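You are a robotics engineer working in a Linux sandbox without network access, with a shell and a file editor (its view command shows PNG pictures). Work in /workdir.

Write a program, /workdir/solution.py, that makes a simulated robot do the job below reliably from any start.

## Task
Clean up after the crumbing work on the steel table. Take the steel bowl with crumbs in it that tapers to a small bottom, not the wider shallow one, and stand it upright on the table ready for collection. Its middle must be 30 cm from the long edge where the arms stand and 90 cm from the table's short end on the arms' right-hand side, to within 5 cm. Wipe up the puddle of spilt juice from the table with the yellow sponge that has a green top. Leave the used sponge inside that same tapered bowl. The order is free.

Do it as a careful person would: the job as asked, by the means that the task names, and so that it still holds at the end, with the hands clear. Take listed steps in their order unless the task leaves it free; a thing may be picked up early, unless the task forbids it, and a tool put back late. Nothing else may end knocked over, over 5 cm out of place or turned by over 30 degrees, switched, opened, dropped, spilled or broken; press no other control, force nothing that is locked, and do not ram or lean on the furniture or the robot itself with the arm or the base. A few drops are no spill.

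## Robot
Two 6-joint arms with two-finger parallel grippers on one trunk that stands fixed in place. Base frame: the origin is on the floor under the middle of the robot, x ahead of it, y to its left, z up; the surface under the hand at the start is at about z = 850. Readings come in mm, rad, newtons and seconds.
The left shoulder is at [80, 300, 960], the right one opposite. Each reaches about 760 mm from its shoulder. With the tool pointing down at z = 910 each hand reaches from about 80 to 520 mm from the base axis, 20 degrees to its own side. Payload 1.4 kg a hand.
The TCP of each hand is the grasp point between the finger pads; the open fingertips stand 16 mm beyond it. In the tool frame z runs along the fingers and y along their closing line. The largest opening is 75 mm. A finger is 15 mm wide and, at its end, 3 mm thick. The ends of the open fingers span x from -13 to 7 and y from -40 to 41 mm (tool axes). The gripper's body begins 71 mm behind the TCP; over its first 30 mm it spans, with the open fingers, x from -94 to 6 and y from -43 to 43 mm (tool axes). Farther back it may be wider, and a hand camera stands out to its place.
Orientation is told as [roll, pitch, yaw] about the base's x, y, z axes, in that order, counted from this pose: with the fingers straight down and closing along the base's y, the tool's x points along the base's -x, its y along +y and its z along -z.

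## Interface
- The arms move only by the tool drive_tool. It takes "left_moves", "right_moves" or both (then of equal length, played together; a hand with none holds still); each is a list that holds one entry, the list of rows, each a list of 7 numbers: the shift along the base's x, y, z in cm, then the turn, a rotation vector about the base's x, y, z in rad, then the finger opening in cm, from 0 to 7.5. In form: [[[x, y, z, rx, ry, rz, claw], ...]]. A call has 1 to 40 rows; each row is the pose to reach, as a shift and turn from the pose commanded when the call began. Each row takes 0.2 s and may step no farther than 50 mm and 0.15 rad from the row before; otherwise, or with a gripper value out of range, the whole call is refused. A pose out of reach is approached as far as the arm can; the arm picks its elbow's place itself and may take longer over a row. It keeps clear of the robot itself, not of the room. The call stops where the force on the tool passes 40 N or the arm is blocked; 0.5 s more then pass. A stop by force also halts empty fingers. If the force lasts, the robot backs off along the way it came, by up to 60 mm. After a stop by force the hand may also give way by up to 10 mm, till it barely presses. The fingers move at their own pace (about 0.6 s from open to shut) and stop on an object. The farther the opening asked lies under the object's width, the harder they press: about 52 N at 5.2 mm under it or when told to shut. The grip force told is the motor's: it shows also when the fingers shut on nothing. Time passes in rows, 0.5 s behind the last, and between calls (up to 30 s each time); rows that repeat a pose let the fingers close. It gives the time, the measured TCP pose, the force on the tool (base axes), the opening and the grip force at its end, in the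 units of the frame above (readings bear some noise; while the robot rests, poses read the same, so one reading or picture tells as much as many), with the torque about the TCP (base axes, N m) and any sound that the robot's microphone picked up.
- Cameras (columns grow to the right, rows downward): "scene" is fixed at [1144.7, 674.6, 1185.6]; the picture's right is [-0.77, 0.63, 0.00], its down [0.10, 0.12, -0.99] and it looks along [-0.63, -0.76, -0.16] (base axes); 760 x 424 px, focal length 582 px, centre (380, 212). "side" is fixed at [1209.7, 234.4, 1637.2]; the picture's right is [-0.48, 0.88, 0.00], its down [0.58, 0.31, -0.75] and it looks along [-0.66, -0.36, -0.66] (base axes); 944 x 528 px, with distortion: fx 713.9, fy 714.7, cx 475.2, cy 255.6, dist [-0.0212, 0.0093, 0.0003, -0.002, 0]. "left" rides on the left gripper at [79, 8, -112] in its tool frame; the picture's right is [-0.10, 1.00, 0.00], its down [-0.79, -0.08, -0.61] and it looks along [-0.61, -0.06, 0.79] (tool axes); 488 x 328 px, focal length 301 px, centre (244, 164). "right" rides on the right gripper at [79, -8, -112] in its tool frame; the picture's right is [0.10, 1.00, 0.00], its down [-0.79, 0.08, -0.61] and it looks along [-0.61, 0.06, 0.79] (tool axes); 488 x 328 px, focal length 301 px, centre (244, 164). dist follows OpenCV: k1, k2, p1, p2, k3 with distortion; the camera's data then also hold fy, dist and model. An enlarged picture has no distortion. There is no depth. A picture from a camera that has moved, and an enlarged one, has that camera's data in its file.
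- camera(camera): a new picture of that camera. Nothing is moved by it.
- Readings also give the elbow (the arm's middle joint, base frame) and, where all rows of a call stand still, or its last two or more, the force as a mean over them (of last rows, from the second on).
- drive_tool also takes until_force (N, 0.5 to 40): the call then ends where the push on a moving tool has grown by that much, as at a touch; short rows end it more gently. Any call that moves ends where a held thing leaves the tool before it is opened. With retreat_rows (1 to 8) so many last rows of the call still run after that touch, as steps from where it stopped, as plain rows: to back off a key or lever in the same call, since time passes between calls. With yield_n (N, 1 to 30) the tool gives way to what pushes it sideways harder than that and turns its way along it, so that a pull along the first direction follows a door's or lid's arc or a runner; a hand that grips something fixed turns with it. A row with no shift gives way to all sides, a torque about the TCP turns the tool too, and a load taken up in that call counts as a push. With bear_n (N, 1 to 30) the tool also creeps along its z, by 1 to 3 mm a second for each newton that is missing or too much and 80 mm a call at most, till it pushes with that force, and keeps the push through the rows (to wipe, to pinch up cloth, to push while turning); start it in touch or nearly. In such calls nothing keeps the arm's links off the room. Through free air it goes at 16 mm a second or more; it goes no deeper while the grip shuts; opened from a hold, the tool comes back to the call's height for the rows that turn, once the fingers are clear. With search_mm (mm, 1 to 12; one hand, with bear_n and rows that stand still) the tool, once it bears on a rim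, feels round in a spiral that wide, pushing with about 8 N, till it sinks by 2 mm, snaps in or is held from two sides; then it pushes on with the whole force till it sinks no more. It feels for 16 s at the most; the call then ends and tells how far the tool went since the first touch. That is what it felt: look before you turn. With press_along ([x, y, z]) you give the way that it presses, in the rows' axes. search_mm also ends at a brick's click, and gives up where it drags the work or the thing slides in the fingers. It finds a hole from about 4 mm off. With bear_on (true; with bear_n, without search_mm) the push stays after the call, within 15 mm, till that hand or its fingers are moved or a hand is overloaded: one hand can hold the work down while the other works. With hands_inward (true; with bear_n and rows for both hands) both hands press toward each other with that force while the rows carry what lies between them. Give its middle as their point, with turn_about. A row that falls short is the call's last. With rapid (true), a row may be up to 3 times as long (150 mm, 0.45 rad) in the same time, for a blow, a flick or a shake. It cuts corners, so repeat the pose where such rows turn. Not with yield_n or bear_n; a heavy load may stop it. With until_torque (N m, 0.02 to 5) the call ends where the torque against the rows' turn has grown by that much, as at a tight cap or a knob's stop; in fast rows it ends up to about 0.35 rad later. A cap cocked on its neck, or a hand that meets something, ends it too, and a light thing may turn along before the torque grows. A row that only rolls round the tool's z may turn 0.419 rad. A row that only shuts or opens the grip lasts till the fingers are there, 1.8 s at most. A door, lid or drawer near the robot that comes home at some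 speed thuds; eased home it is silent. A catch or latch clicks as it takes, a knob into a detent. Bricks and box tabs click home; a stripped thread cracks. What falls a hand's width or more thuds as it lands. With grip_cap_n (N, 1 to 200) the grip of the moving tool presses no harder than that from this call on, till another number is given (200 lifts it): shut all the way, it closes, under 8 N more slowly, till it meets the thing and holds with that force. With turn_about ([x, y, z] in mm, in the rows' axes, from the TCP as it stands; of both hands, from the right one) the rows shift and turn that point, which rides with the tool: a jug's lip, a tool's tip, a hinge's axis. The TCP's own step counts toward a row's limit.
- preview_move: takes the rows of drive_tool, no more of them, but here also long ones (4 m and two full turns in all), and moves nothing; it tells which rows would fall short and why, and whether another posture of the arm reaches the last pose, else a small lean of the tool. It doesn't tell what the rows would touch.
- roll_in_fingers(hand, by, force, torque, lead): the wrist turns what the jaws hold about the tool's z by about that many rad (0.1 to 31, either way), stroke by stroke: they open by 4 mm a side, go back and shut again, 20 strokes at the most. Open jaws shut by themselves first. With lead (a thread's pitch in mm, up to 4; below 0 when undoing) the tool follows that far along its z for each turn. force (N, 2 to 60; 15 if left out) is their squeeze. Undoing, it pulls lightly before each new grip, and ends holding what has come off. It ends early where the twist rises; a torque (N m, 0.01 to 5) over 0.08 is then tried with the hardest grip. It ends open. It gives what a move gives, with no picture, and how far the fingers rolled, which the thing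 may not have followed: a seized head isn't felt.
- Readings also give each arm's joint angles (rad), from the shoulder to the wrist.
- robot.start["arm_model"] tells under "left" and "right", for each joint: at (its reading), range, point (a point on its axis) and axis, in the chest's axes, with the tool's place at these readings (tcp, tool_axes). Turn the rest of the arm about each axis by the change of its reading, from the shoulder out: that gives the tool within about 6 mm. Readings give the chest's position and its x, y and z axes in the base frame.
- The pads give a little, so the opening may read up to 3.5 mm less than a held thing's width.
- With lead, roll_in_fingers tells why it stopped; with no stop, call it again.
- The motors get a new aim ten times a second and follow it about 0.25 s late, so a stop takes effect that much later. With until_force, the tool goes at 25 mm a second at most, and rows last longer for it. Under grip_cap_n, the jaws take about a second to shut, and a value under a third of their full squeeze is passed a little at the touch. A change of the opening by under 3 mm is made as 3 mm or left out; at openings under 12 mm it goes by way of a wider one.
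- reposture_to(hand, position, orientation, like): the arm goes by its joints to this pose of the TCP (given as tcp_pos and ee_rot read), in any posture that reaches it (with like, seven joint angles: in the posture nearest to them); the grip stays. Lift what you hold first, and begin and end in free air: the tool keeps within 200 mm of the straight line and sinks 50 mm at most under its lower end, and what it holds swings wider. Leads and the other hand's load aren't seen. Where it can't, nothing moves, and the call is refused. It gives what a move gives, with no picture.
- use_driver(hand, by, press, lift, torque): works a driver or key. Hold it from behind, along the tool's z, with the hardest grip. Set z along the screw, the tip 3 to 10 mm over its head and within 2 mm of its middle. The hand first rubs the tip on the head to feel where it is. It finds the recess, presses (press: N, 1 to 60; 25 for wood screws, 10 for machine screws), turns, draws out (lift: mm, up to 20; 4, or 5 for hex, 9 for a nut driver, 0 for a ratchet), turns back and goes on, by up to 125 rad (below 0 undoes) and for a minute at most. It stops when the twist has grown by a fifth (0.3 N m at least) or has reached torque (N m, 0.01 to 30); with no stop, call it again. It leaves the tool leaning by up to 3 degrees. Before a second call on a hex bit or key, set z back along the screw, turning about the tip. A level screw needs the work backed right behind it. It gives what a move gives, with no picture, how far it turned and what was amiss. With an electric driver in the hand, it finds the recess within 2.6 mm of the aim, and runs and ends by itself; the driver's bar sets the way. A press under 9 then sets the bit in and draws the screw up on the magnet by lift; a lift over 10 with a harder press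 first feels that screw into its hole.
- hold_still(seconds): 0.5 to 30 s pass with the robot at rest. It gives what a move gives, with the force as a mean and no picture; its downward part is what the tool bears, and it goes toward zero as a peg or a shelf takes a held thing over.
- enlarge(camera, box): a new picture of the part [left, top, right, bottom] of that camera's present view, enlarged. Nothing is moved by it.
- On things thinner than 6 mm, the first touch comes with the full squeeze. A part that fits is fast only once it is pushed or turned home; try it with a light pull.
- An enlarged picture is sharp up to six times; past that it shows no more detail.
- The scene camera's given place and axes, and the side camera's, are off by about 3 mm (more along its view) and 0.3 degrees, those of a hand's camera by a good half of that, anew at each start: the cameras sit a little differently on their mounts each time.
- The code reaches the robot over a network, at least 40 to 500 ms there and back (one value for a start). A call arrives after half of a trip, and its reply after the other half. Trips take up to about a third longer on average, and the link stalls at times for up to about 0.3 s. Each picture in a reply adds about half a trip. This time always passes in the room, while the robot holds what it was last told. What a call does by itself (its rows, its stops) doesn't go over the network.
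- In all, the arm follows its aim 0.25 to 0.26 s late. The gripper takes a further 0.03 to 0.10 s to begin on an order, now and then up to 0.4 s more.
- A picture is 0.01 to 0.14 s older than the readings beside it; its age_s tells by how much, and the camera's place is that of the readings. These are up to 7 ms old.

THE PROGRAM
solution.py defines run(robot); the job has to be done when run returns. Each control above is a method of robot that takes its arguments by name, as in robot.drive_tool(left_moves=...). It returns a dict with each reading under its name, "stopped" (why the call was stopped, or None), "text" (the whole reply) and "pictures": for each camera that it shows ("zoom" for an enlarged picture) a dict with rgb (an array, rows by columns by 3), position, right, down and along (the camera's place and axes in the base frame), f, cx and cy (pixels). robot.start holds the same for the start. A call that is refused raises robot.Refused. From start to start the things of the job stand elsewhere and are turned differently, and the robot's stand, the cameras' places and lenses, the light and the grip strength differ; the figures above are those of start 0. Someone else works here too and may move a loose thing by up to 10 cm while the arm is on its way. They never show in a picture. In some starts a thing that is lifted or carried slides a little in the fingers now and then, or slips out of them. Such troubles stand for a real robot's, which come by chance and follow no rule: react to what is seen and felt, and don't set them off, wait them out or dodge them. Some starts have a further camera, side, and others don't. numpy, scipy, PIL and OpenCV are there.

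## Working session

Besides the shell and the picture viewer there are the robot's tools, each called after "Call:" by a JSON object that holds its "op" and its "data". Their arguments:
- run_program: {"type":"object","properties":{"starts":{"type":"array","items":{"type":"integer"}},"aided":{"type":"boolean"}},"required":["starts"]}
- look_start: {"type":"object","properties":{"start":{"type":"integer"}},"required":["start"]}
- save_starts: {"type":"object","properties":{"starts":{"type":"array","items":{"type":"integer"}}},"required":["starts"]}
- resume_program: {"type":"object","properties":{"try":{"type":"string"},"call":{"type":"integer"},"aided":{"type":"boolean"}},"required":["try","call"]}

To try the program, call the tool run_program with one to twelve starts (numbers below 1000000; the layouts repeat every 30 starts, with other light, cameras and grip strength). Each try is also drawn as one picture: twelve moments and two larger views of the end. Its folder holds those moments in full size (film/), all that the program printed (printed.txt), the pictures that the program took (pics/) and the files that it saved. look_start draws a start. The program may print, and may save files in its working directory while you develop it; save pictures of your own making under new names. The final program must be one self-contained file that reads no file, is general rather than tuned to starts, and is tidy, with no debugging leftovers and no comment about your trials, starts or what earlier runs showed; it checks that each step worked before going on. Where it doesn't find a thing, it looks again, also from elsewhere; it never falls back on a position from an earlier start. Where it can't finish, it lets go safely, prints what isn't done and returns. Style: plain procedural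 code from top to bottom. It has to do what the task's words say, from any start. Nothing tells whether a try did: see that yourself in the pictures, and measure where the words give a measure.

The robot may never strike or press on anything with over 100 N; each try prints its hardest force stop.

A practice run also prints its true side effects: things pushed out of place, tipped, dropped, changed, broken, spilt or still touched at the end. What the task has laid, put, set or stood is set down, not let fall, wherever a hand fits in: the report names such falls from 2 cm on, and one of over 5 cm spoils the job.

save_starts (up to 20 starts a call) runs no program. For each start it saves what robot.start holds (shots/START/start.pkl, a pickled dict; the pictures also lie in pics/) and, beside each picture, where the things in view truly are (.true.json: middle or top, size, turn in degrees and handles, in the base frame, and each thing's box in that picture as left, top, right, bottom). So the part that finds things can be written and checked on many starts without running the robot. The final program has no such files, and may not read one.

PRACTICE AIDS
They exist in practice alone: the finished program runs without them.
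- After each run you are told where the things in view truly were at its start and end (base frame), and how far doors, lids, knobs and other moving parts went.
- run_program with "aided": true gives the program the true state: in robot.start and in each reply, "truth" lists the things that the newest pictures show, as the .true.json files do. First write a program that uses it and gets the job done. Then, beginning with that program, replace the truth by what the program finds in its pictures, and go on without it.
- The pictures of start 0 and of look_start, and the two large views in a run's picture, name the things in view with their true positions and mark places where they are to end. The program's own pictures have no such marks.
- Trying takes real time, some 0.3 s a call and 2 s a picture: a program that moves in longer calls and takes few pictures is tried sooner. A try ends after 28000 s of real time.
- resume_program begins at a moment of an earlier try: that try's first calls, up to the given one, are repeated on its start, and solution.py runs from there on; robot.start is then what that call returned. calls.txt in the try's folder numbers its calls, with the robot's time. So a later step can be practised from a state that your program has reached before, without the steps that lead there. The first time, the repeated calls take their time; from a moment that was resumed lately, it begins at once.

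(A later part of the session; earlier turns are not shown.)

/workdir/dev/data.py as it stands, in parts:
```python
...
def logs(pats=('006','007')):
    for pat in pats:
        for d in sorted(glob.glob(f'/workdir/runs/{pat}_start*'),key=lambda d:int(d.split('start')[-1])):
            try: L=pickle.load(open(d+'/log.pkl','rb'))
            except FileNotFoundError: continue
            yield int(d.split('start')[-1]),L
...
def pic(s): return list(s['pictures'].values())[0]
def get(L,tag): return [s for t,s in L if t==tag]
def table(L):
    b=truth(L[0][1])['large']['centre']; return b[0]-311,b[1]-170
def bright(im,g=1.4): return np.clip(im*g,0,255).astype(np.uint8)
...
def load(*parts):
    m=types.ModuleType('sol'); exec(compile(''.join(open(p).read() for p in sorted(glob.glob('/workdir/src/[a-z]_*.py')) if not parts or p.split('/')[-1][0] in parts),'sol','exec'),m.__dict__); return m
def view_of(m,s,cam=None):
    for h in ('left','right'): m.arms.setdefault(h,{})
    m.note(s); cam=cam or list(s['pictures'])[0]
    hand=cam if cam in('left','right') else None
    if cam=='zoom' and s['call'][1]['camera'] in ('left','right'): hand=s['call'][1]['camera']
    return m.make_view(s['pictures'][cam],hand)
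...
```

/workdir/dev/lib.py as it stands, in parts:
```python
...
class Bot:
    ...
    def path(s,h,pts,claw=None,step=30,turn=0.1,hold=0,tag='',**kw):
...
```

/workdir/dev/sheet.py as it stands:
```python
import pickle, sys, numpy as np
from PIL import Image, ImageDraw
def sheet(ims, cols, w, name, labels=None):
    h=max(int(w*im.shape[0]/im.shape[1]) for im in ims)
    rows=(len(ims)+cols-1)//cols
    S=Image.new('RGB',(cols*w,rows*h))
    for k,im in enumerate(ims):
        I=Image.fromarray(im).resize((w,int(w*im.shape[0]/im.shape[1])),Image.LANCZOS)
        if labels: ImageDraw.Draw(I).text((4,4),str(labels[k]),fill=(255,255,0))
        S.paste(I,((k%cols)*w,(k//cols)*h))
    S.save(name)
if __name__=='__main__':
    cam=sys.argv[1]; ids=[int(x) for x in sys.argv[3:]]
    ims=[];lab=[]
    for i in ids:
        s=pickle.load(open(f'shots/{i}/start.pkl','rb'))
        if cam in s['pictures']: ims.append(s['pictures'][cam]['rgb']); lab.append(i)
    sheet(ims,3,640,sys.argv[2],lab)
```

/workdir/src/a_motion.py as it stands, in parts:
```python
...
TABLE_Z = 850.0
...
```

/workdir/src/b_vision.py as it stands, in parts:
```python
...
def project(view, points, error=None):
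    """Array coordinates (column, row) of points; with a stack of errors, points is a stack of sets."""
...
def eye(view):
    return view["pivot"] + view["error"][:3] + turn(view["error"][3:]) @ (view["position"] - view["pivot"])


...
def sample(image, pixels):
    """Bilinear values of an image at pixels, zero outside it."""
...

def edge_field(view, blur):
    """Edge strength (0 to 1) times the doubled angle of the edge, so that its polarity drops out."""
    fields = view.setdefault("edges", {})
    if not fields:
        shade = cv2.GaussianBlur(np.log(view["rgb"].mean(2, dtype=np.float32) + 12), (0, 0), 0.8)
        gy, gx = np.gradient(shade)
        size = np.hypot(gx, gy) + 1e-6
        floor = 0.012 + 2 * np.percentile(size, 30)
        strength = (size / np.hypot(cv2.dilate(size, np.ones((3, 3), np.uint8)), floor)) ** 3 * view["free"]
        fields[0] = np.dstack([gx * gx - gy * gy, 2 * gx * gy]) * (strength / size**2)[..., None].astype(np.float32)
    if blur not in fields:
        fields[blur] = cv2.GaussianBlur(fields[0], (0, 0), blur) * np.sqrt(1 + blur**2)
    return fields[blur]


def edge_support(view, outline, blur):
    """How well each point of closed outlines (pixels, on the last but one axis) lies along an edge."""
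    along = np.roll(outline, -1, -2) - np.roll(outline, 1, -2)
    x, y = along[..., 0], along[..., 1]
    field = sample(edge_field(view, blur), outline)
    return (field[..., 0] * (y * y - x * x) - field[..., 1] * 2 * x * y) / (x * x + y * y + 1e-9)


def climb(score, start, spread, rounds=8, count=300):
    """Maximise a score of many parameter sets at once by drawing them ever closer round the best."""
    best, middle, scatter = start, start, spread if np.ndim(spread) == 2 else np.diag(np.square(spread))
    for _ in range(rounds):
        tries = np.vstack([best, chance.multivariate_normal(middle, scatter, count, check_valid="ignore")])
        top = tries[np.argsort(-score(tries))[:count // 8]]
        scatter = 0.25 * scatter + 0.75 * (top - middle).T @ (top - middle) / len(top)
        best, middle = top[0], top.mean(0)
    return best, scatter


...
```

View /workdir/view/a.png

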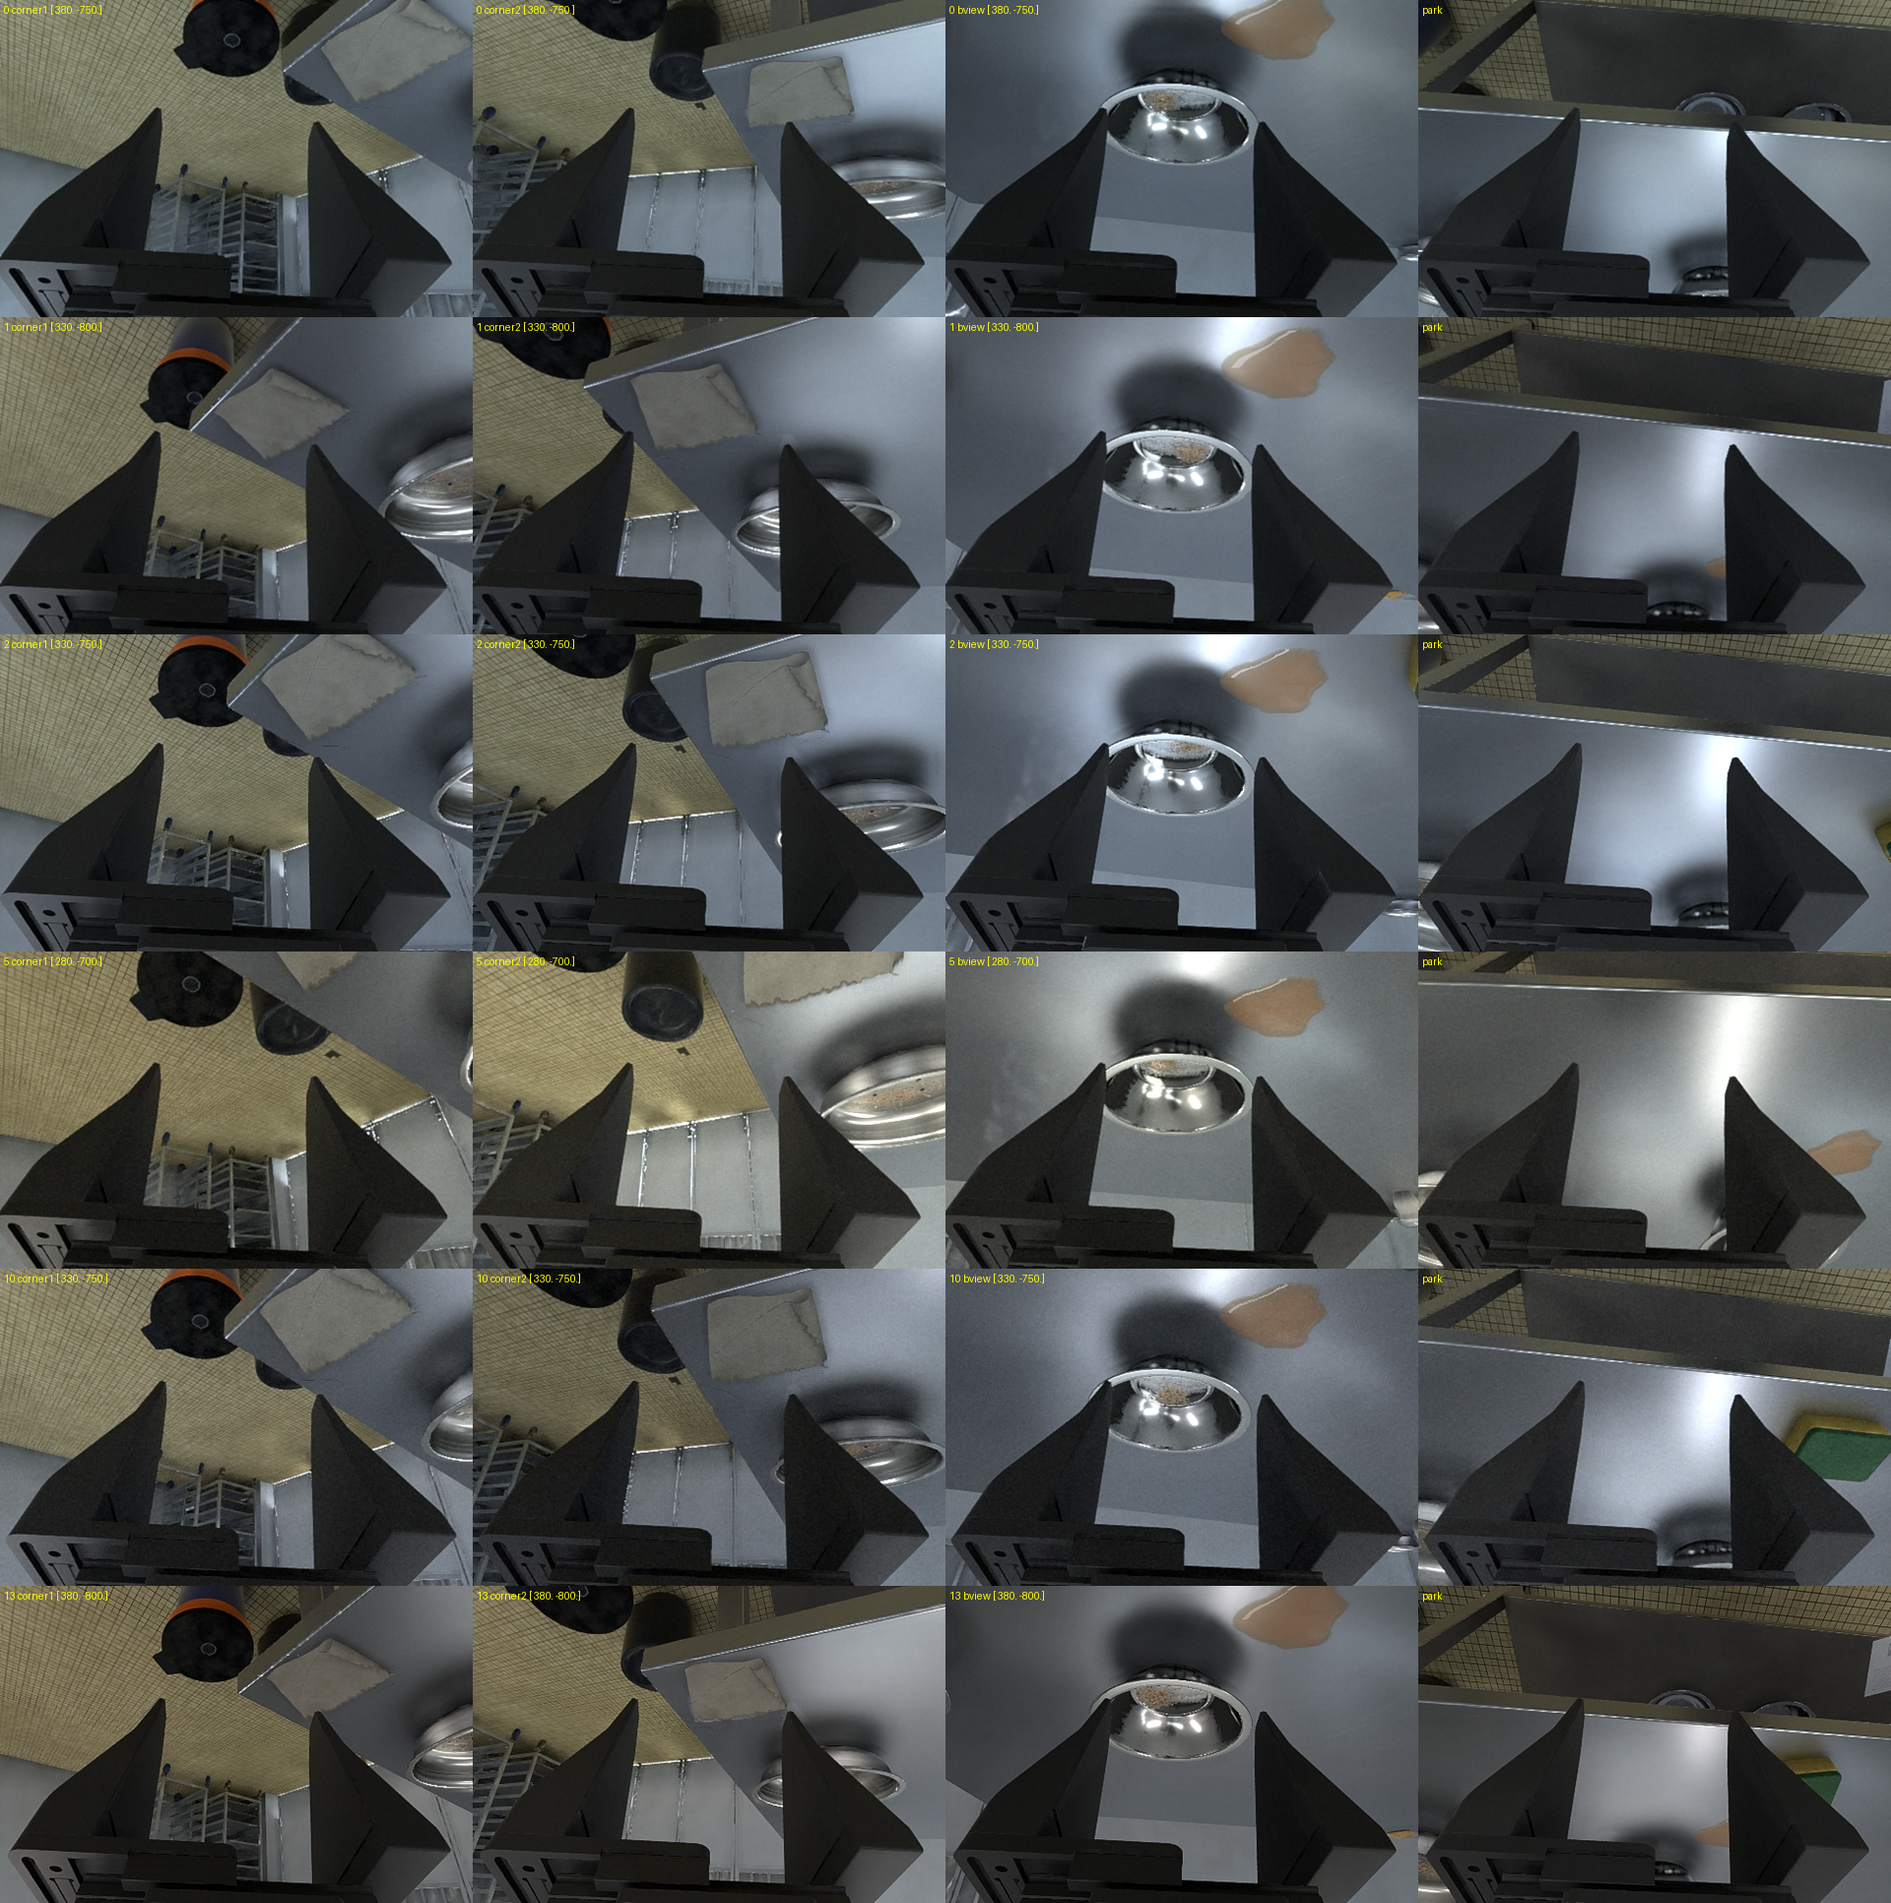

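```bash
cd /workdir && python - <<'E'
s=open('src/b_vision.py').read()
old=s[s.index('def edge_field'):s.index('def climb')]
new='''def edge_field(view, blur):
    """Edge strength (0 to 1) times the doubled angle of the edge, so that its polarity drops out."""
    fields = view.setdefault("edges", {})
    if not fields:
        shade = cv2.GaussianBlur(np.log(view["rgb"].astype(np.float32) + 12), (0, 0), 0.8)
        gy, gx = np.gradient(shade, axis=(0, 1))
        doubled = np.dstack([(gx * gx - gy * gy).mean(2), (2 * gx * gy).mean(2)])
        size = np.sqrt(np.linalg.norm(doubled, axis=2)) + 1e-6
        floor = 0.012 + 2 * np.percentile(size, 30)
        strength = (size / np.hypot(cv2.dilate(size, np.ones((3, 3), np.uint8)), floor)) ** 3 * view["free"]
        fields[0] = doubled * (strength / size**2)[..., None].astype(np.float32)
    if blur not in fields:
        fields[blur] = cv2.GaussianBlur(fields[0], (0, 0), blur) * np.sqrt(1 + blur**2)
    return fields[blur]


def edge_support(view, outline, blur):
    """How well each point of outlines (pixels, on the last but one axis) lies along an edge."""
    along = np.gradient(outline, axis=-2)
    x, y = along[..., 0], along[..., 1]
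    field = sample(edge_field(view, blur), outline)
    return (field[..., 0] * (y * y - x * x) - field[..., 1] * 2 * x * y) / (x * x + y * y + 1e-9)


'''
open('src/b_vision.py','w').write(s.replace(old,new))
E
cat > src/c_table.py <<'E'


# The table

def find_edge(view, axis, inside, outside, stretch):
    """The first long straight edge of the table top on the way from inside to outside along a base axis.

    The edge is sought over the stretch of the other axis. Gives a point on it, or None.
    """
    run = np.linspace(*stretch, 120)
    places = np.arange(inside, outside, -1.5)
    slopes = np.linspace(-0.14, 0.14, 71) if view["hand"] else np.linspace(-0.03, 0.03, 21)
    lines = np.full((len(places), len(slopes), len(run), 3), TABLE_Z)
    lines[..., axis] = places[:, None, None] + slopes[:, None] * (run - run.mean())
    lines[..., 1 - axis] = run
    pixels = project(view, lines)
    length = np.linalg.norm(np.gradient(pixels, axis=2), axis=3) * (sample(view["free"], pixels) > 0.9)
    support = (edge_support(view, pixels, 0) * length).sum(2) / np.maximum(length.sum(2), 90)
    view['dbg']=places,support.max(1)
    strong = np.flatnonzero(support.max(1) > 0.3)
    if len(strong) == 0:
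        return None
    near = support[strong[0]:strong[0] + 8]
    place, slope = np.unravel_index(np.argmax(near), near.shape)
    line, weight = lines[strong[0] + place, slope], length[strong[0] + place, slope]
    weight = weight / np.sum(np.square(line - eye(view)), axis=1)
    return weight @ line / weight.sum(), near.max(), slopes[slope]
E
cat > dev/t_edge.py <<'E'
import sys; sys.path.insert(0,'dev')
from data import *
m=load('a','b','c')
def f(r,ax,t): return '   None          ' if r is None else f'{r[0][ax]-t:5.0f} s{r[1]:.2f} {r[2]:5.2f}'
for st,L in logs():
    E,R=table(L); o=[]
    t0=time.time()
    for tag,k,span in (('scene',0,(-600,500)),('park',0,(50,550)),('park',1,(-550,-50)),('corner2',0,(-700,-400))):
        v=view_of(m,get(L,tag)[k]); o.append(f(m.find_edge(v,0,480,180,span),0,E))
    o.append('|')
    for tag in ('scene','corner1','corner2'):
        v=view_of(m,get(L,tag)[0]); o.append(f(m.find_edge(v,1,-500,-1000,(E+10,E+450)),1,R))
    print(f'{st:2d}',' '.join(o),round(time.time()-t0,1))
E
python dev/t_edge.py
```

```text
 0     4 s0.57 -0.01   -25 s0.71  0.04   -19 s0.60 -0.01    -3 s0.65  0.03 |    None              41 s0.56  0.05    30 s0.48  0.04 1.6
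 1   -18 s0.45 -0.01    -3 s0.82  0.08     6 s0.65  0.02     4 s0.75 -0.01 |    None             -37 s0.63 -0.04   -34 s0.60 -0.04 1.4
 2     7 s0.32 -0.01    -3 s0.56 -0.04    -3 s0.55  0.01     0 s0.82 -0.00 |    None              -2 s0.58  0.00    -2 s0.53  0.00 1.3
 3     4 s0.44  0.01     0 s0.57 -0.04    -2 s0.68 -0.04    -8 s0.36 -0.03 |    None               2 s0.52  0.04    -1 s0.42  0.04 1.4
 4    -4 s0.41  0.01     6 s0.57 -0.07    10 s0.52 -0.06    -3 s0.51 -0.09 |   -73 s0.33  0.00   -53 s0.53  0.03   -49 s0.49  0.02 1.4
 5    17 s0.35 -0.01     3 s0.70 -0.01    -1 s0.76 -0.06    None           |    15 s0.42 -0.01     4 s0.44  0.07     0 s0.45  0.05 1.4
 6     2 s0.39  0.00     1 s0.75  0.02    -1 s0.77 -0.00    None           |    11 s0.35 -0.01    -7 s0.55  0.01    -6 s0.55  0.01 1.3
 7   -20 s0.70  0.00    -4 s0.64  0.06     8 s0.56 -0.02    None           |    None             -27 s0.60  0.01   -22 s0.51  0.00 1.5
 8   -13 s0.56 -0.01    -4 s0.60 -0.02     6 s0.54  0.04     4 s0.76  0.00 |  -114 s0.39  0.01   -48 s0.60 -0.08   -42 s0.49 -0.06 1.4
 9     5 s0.41  0.01   -12 s0.83  0.08     3 s0.44  0.04     9 s0.78  0.02 |    -5 s0.34 -0.01   -18 s0.56 -0.03   -15 s0.53 -0.03 1.3
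10     5 s0.31  0.01    -3 s0.69  0.04    -3 s0.48  0.01     1 s0.74  0.02 |    None              -7 s0.53 -0.02    -5 s0.50 -0.02 1.3
11    -1 s0.34 -0.00     6 s0.49 -0.05   -18 s0.50  0.03     3 s0.68  0.09 |    None              35 s0.39  0.00    31 s0.46 -0.00 1.2
12    -0 s0.36 -0.00    -2 s0.55 -0.03    -6 s0.57 -0.06    -9 s0.35 -0.08 |     4 s0.38 -0.01    15 s0.46  0.08     8 s0.43  0.07 1.3
13    -4 s0.35 -0.01     2 s0.68  0.05    -5 s0.47 -0.00    -2 s0.69  0.03 |     3 s0.40  0.00    12 s0.44  0.02    12 s0.58  0.01 1.3
14    -3 s0.36  0.00    -0 s0.66  0.05     2 s0.69  0.02     6 s0.82  0.00 |    -4 s0.31 -0.01    -7 s0.52 -0.02    -5 s0.50 -0.01 1.3
15     7 s0.39 -0.01     4 s0.55  0.01    -0 s0.73 -0.02   146 s0.34 -0.14 |     0 s0.34 -0.01    -5 s0.54  0.01    -1 s0.46  0.00 1.2
16    34 s0.74 -0.02    -3 s0.64  0.04     7 s0.54 -0.01     3 s0.75 -0.03 |    None             -29 s0.56 -0.01   -24 s0.54 -0.00 1.2
17   -16 s0.63 -0.01    -8 s0.53  0.05     2 s0.64 -0.06    None           |    None             -10 s0.52  0.08   -11 s0.47  0.06 1.3
```

```bash
cd /workdir && cat > dev/t_col.py <<'E'
import sys; sys.path.insert(0,'dev')
from data import *
m=load('a','b'); ims=[];lab=[]
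for st,L in logs():
    if st not in (0,1,4,5,7,11,13,16): continue
    for tag in ('zsponge','sview'):
        s=get(L,tag)[0]; im=pic(s)['rgb']; l=np.log(cv2.GaussianBlur(im.astype(np.float32),(0,0),1)+6)
        a=l[...,1]-l[...,0]; b=(l[...,0]+l[...,1])/2-l[...,2]
        ims.append(bright(im)); lab.append(f'{st} {tag}')
        ims.append(np.clip(np.dstack([b*200,a*300,-a*400]),0,255).astype(np.uint8)); lab.append('')
sheet(ims,4,480,'view/a.png',lab)
E
python dev/t_col.py
```

```text
(no output)
```

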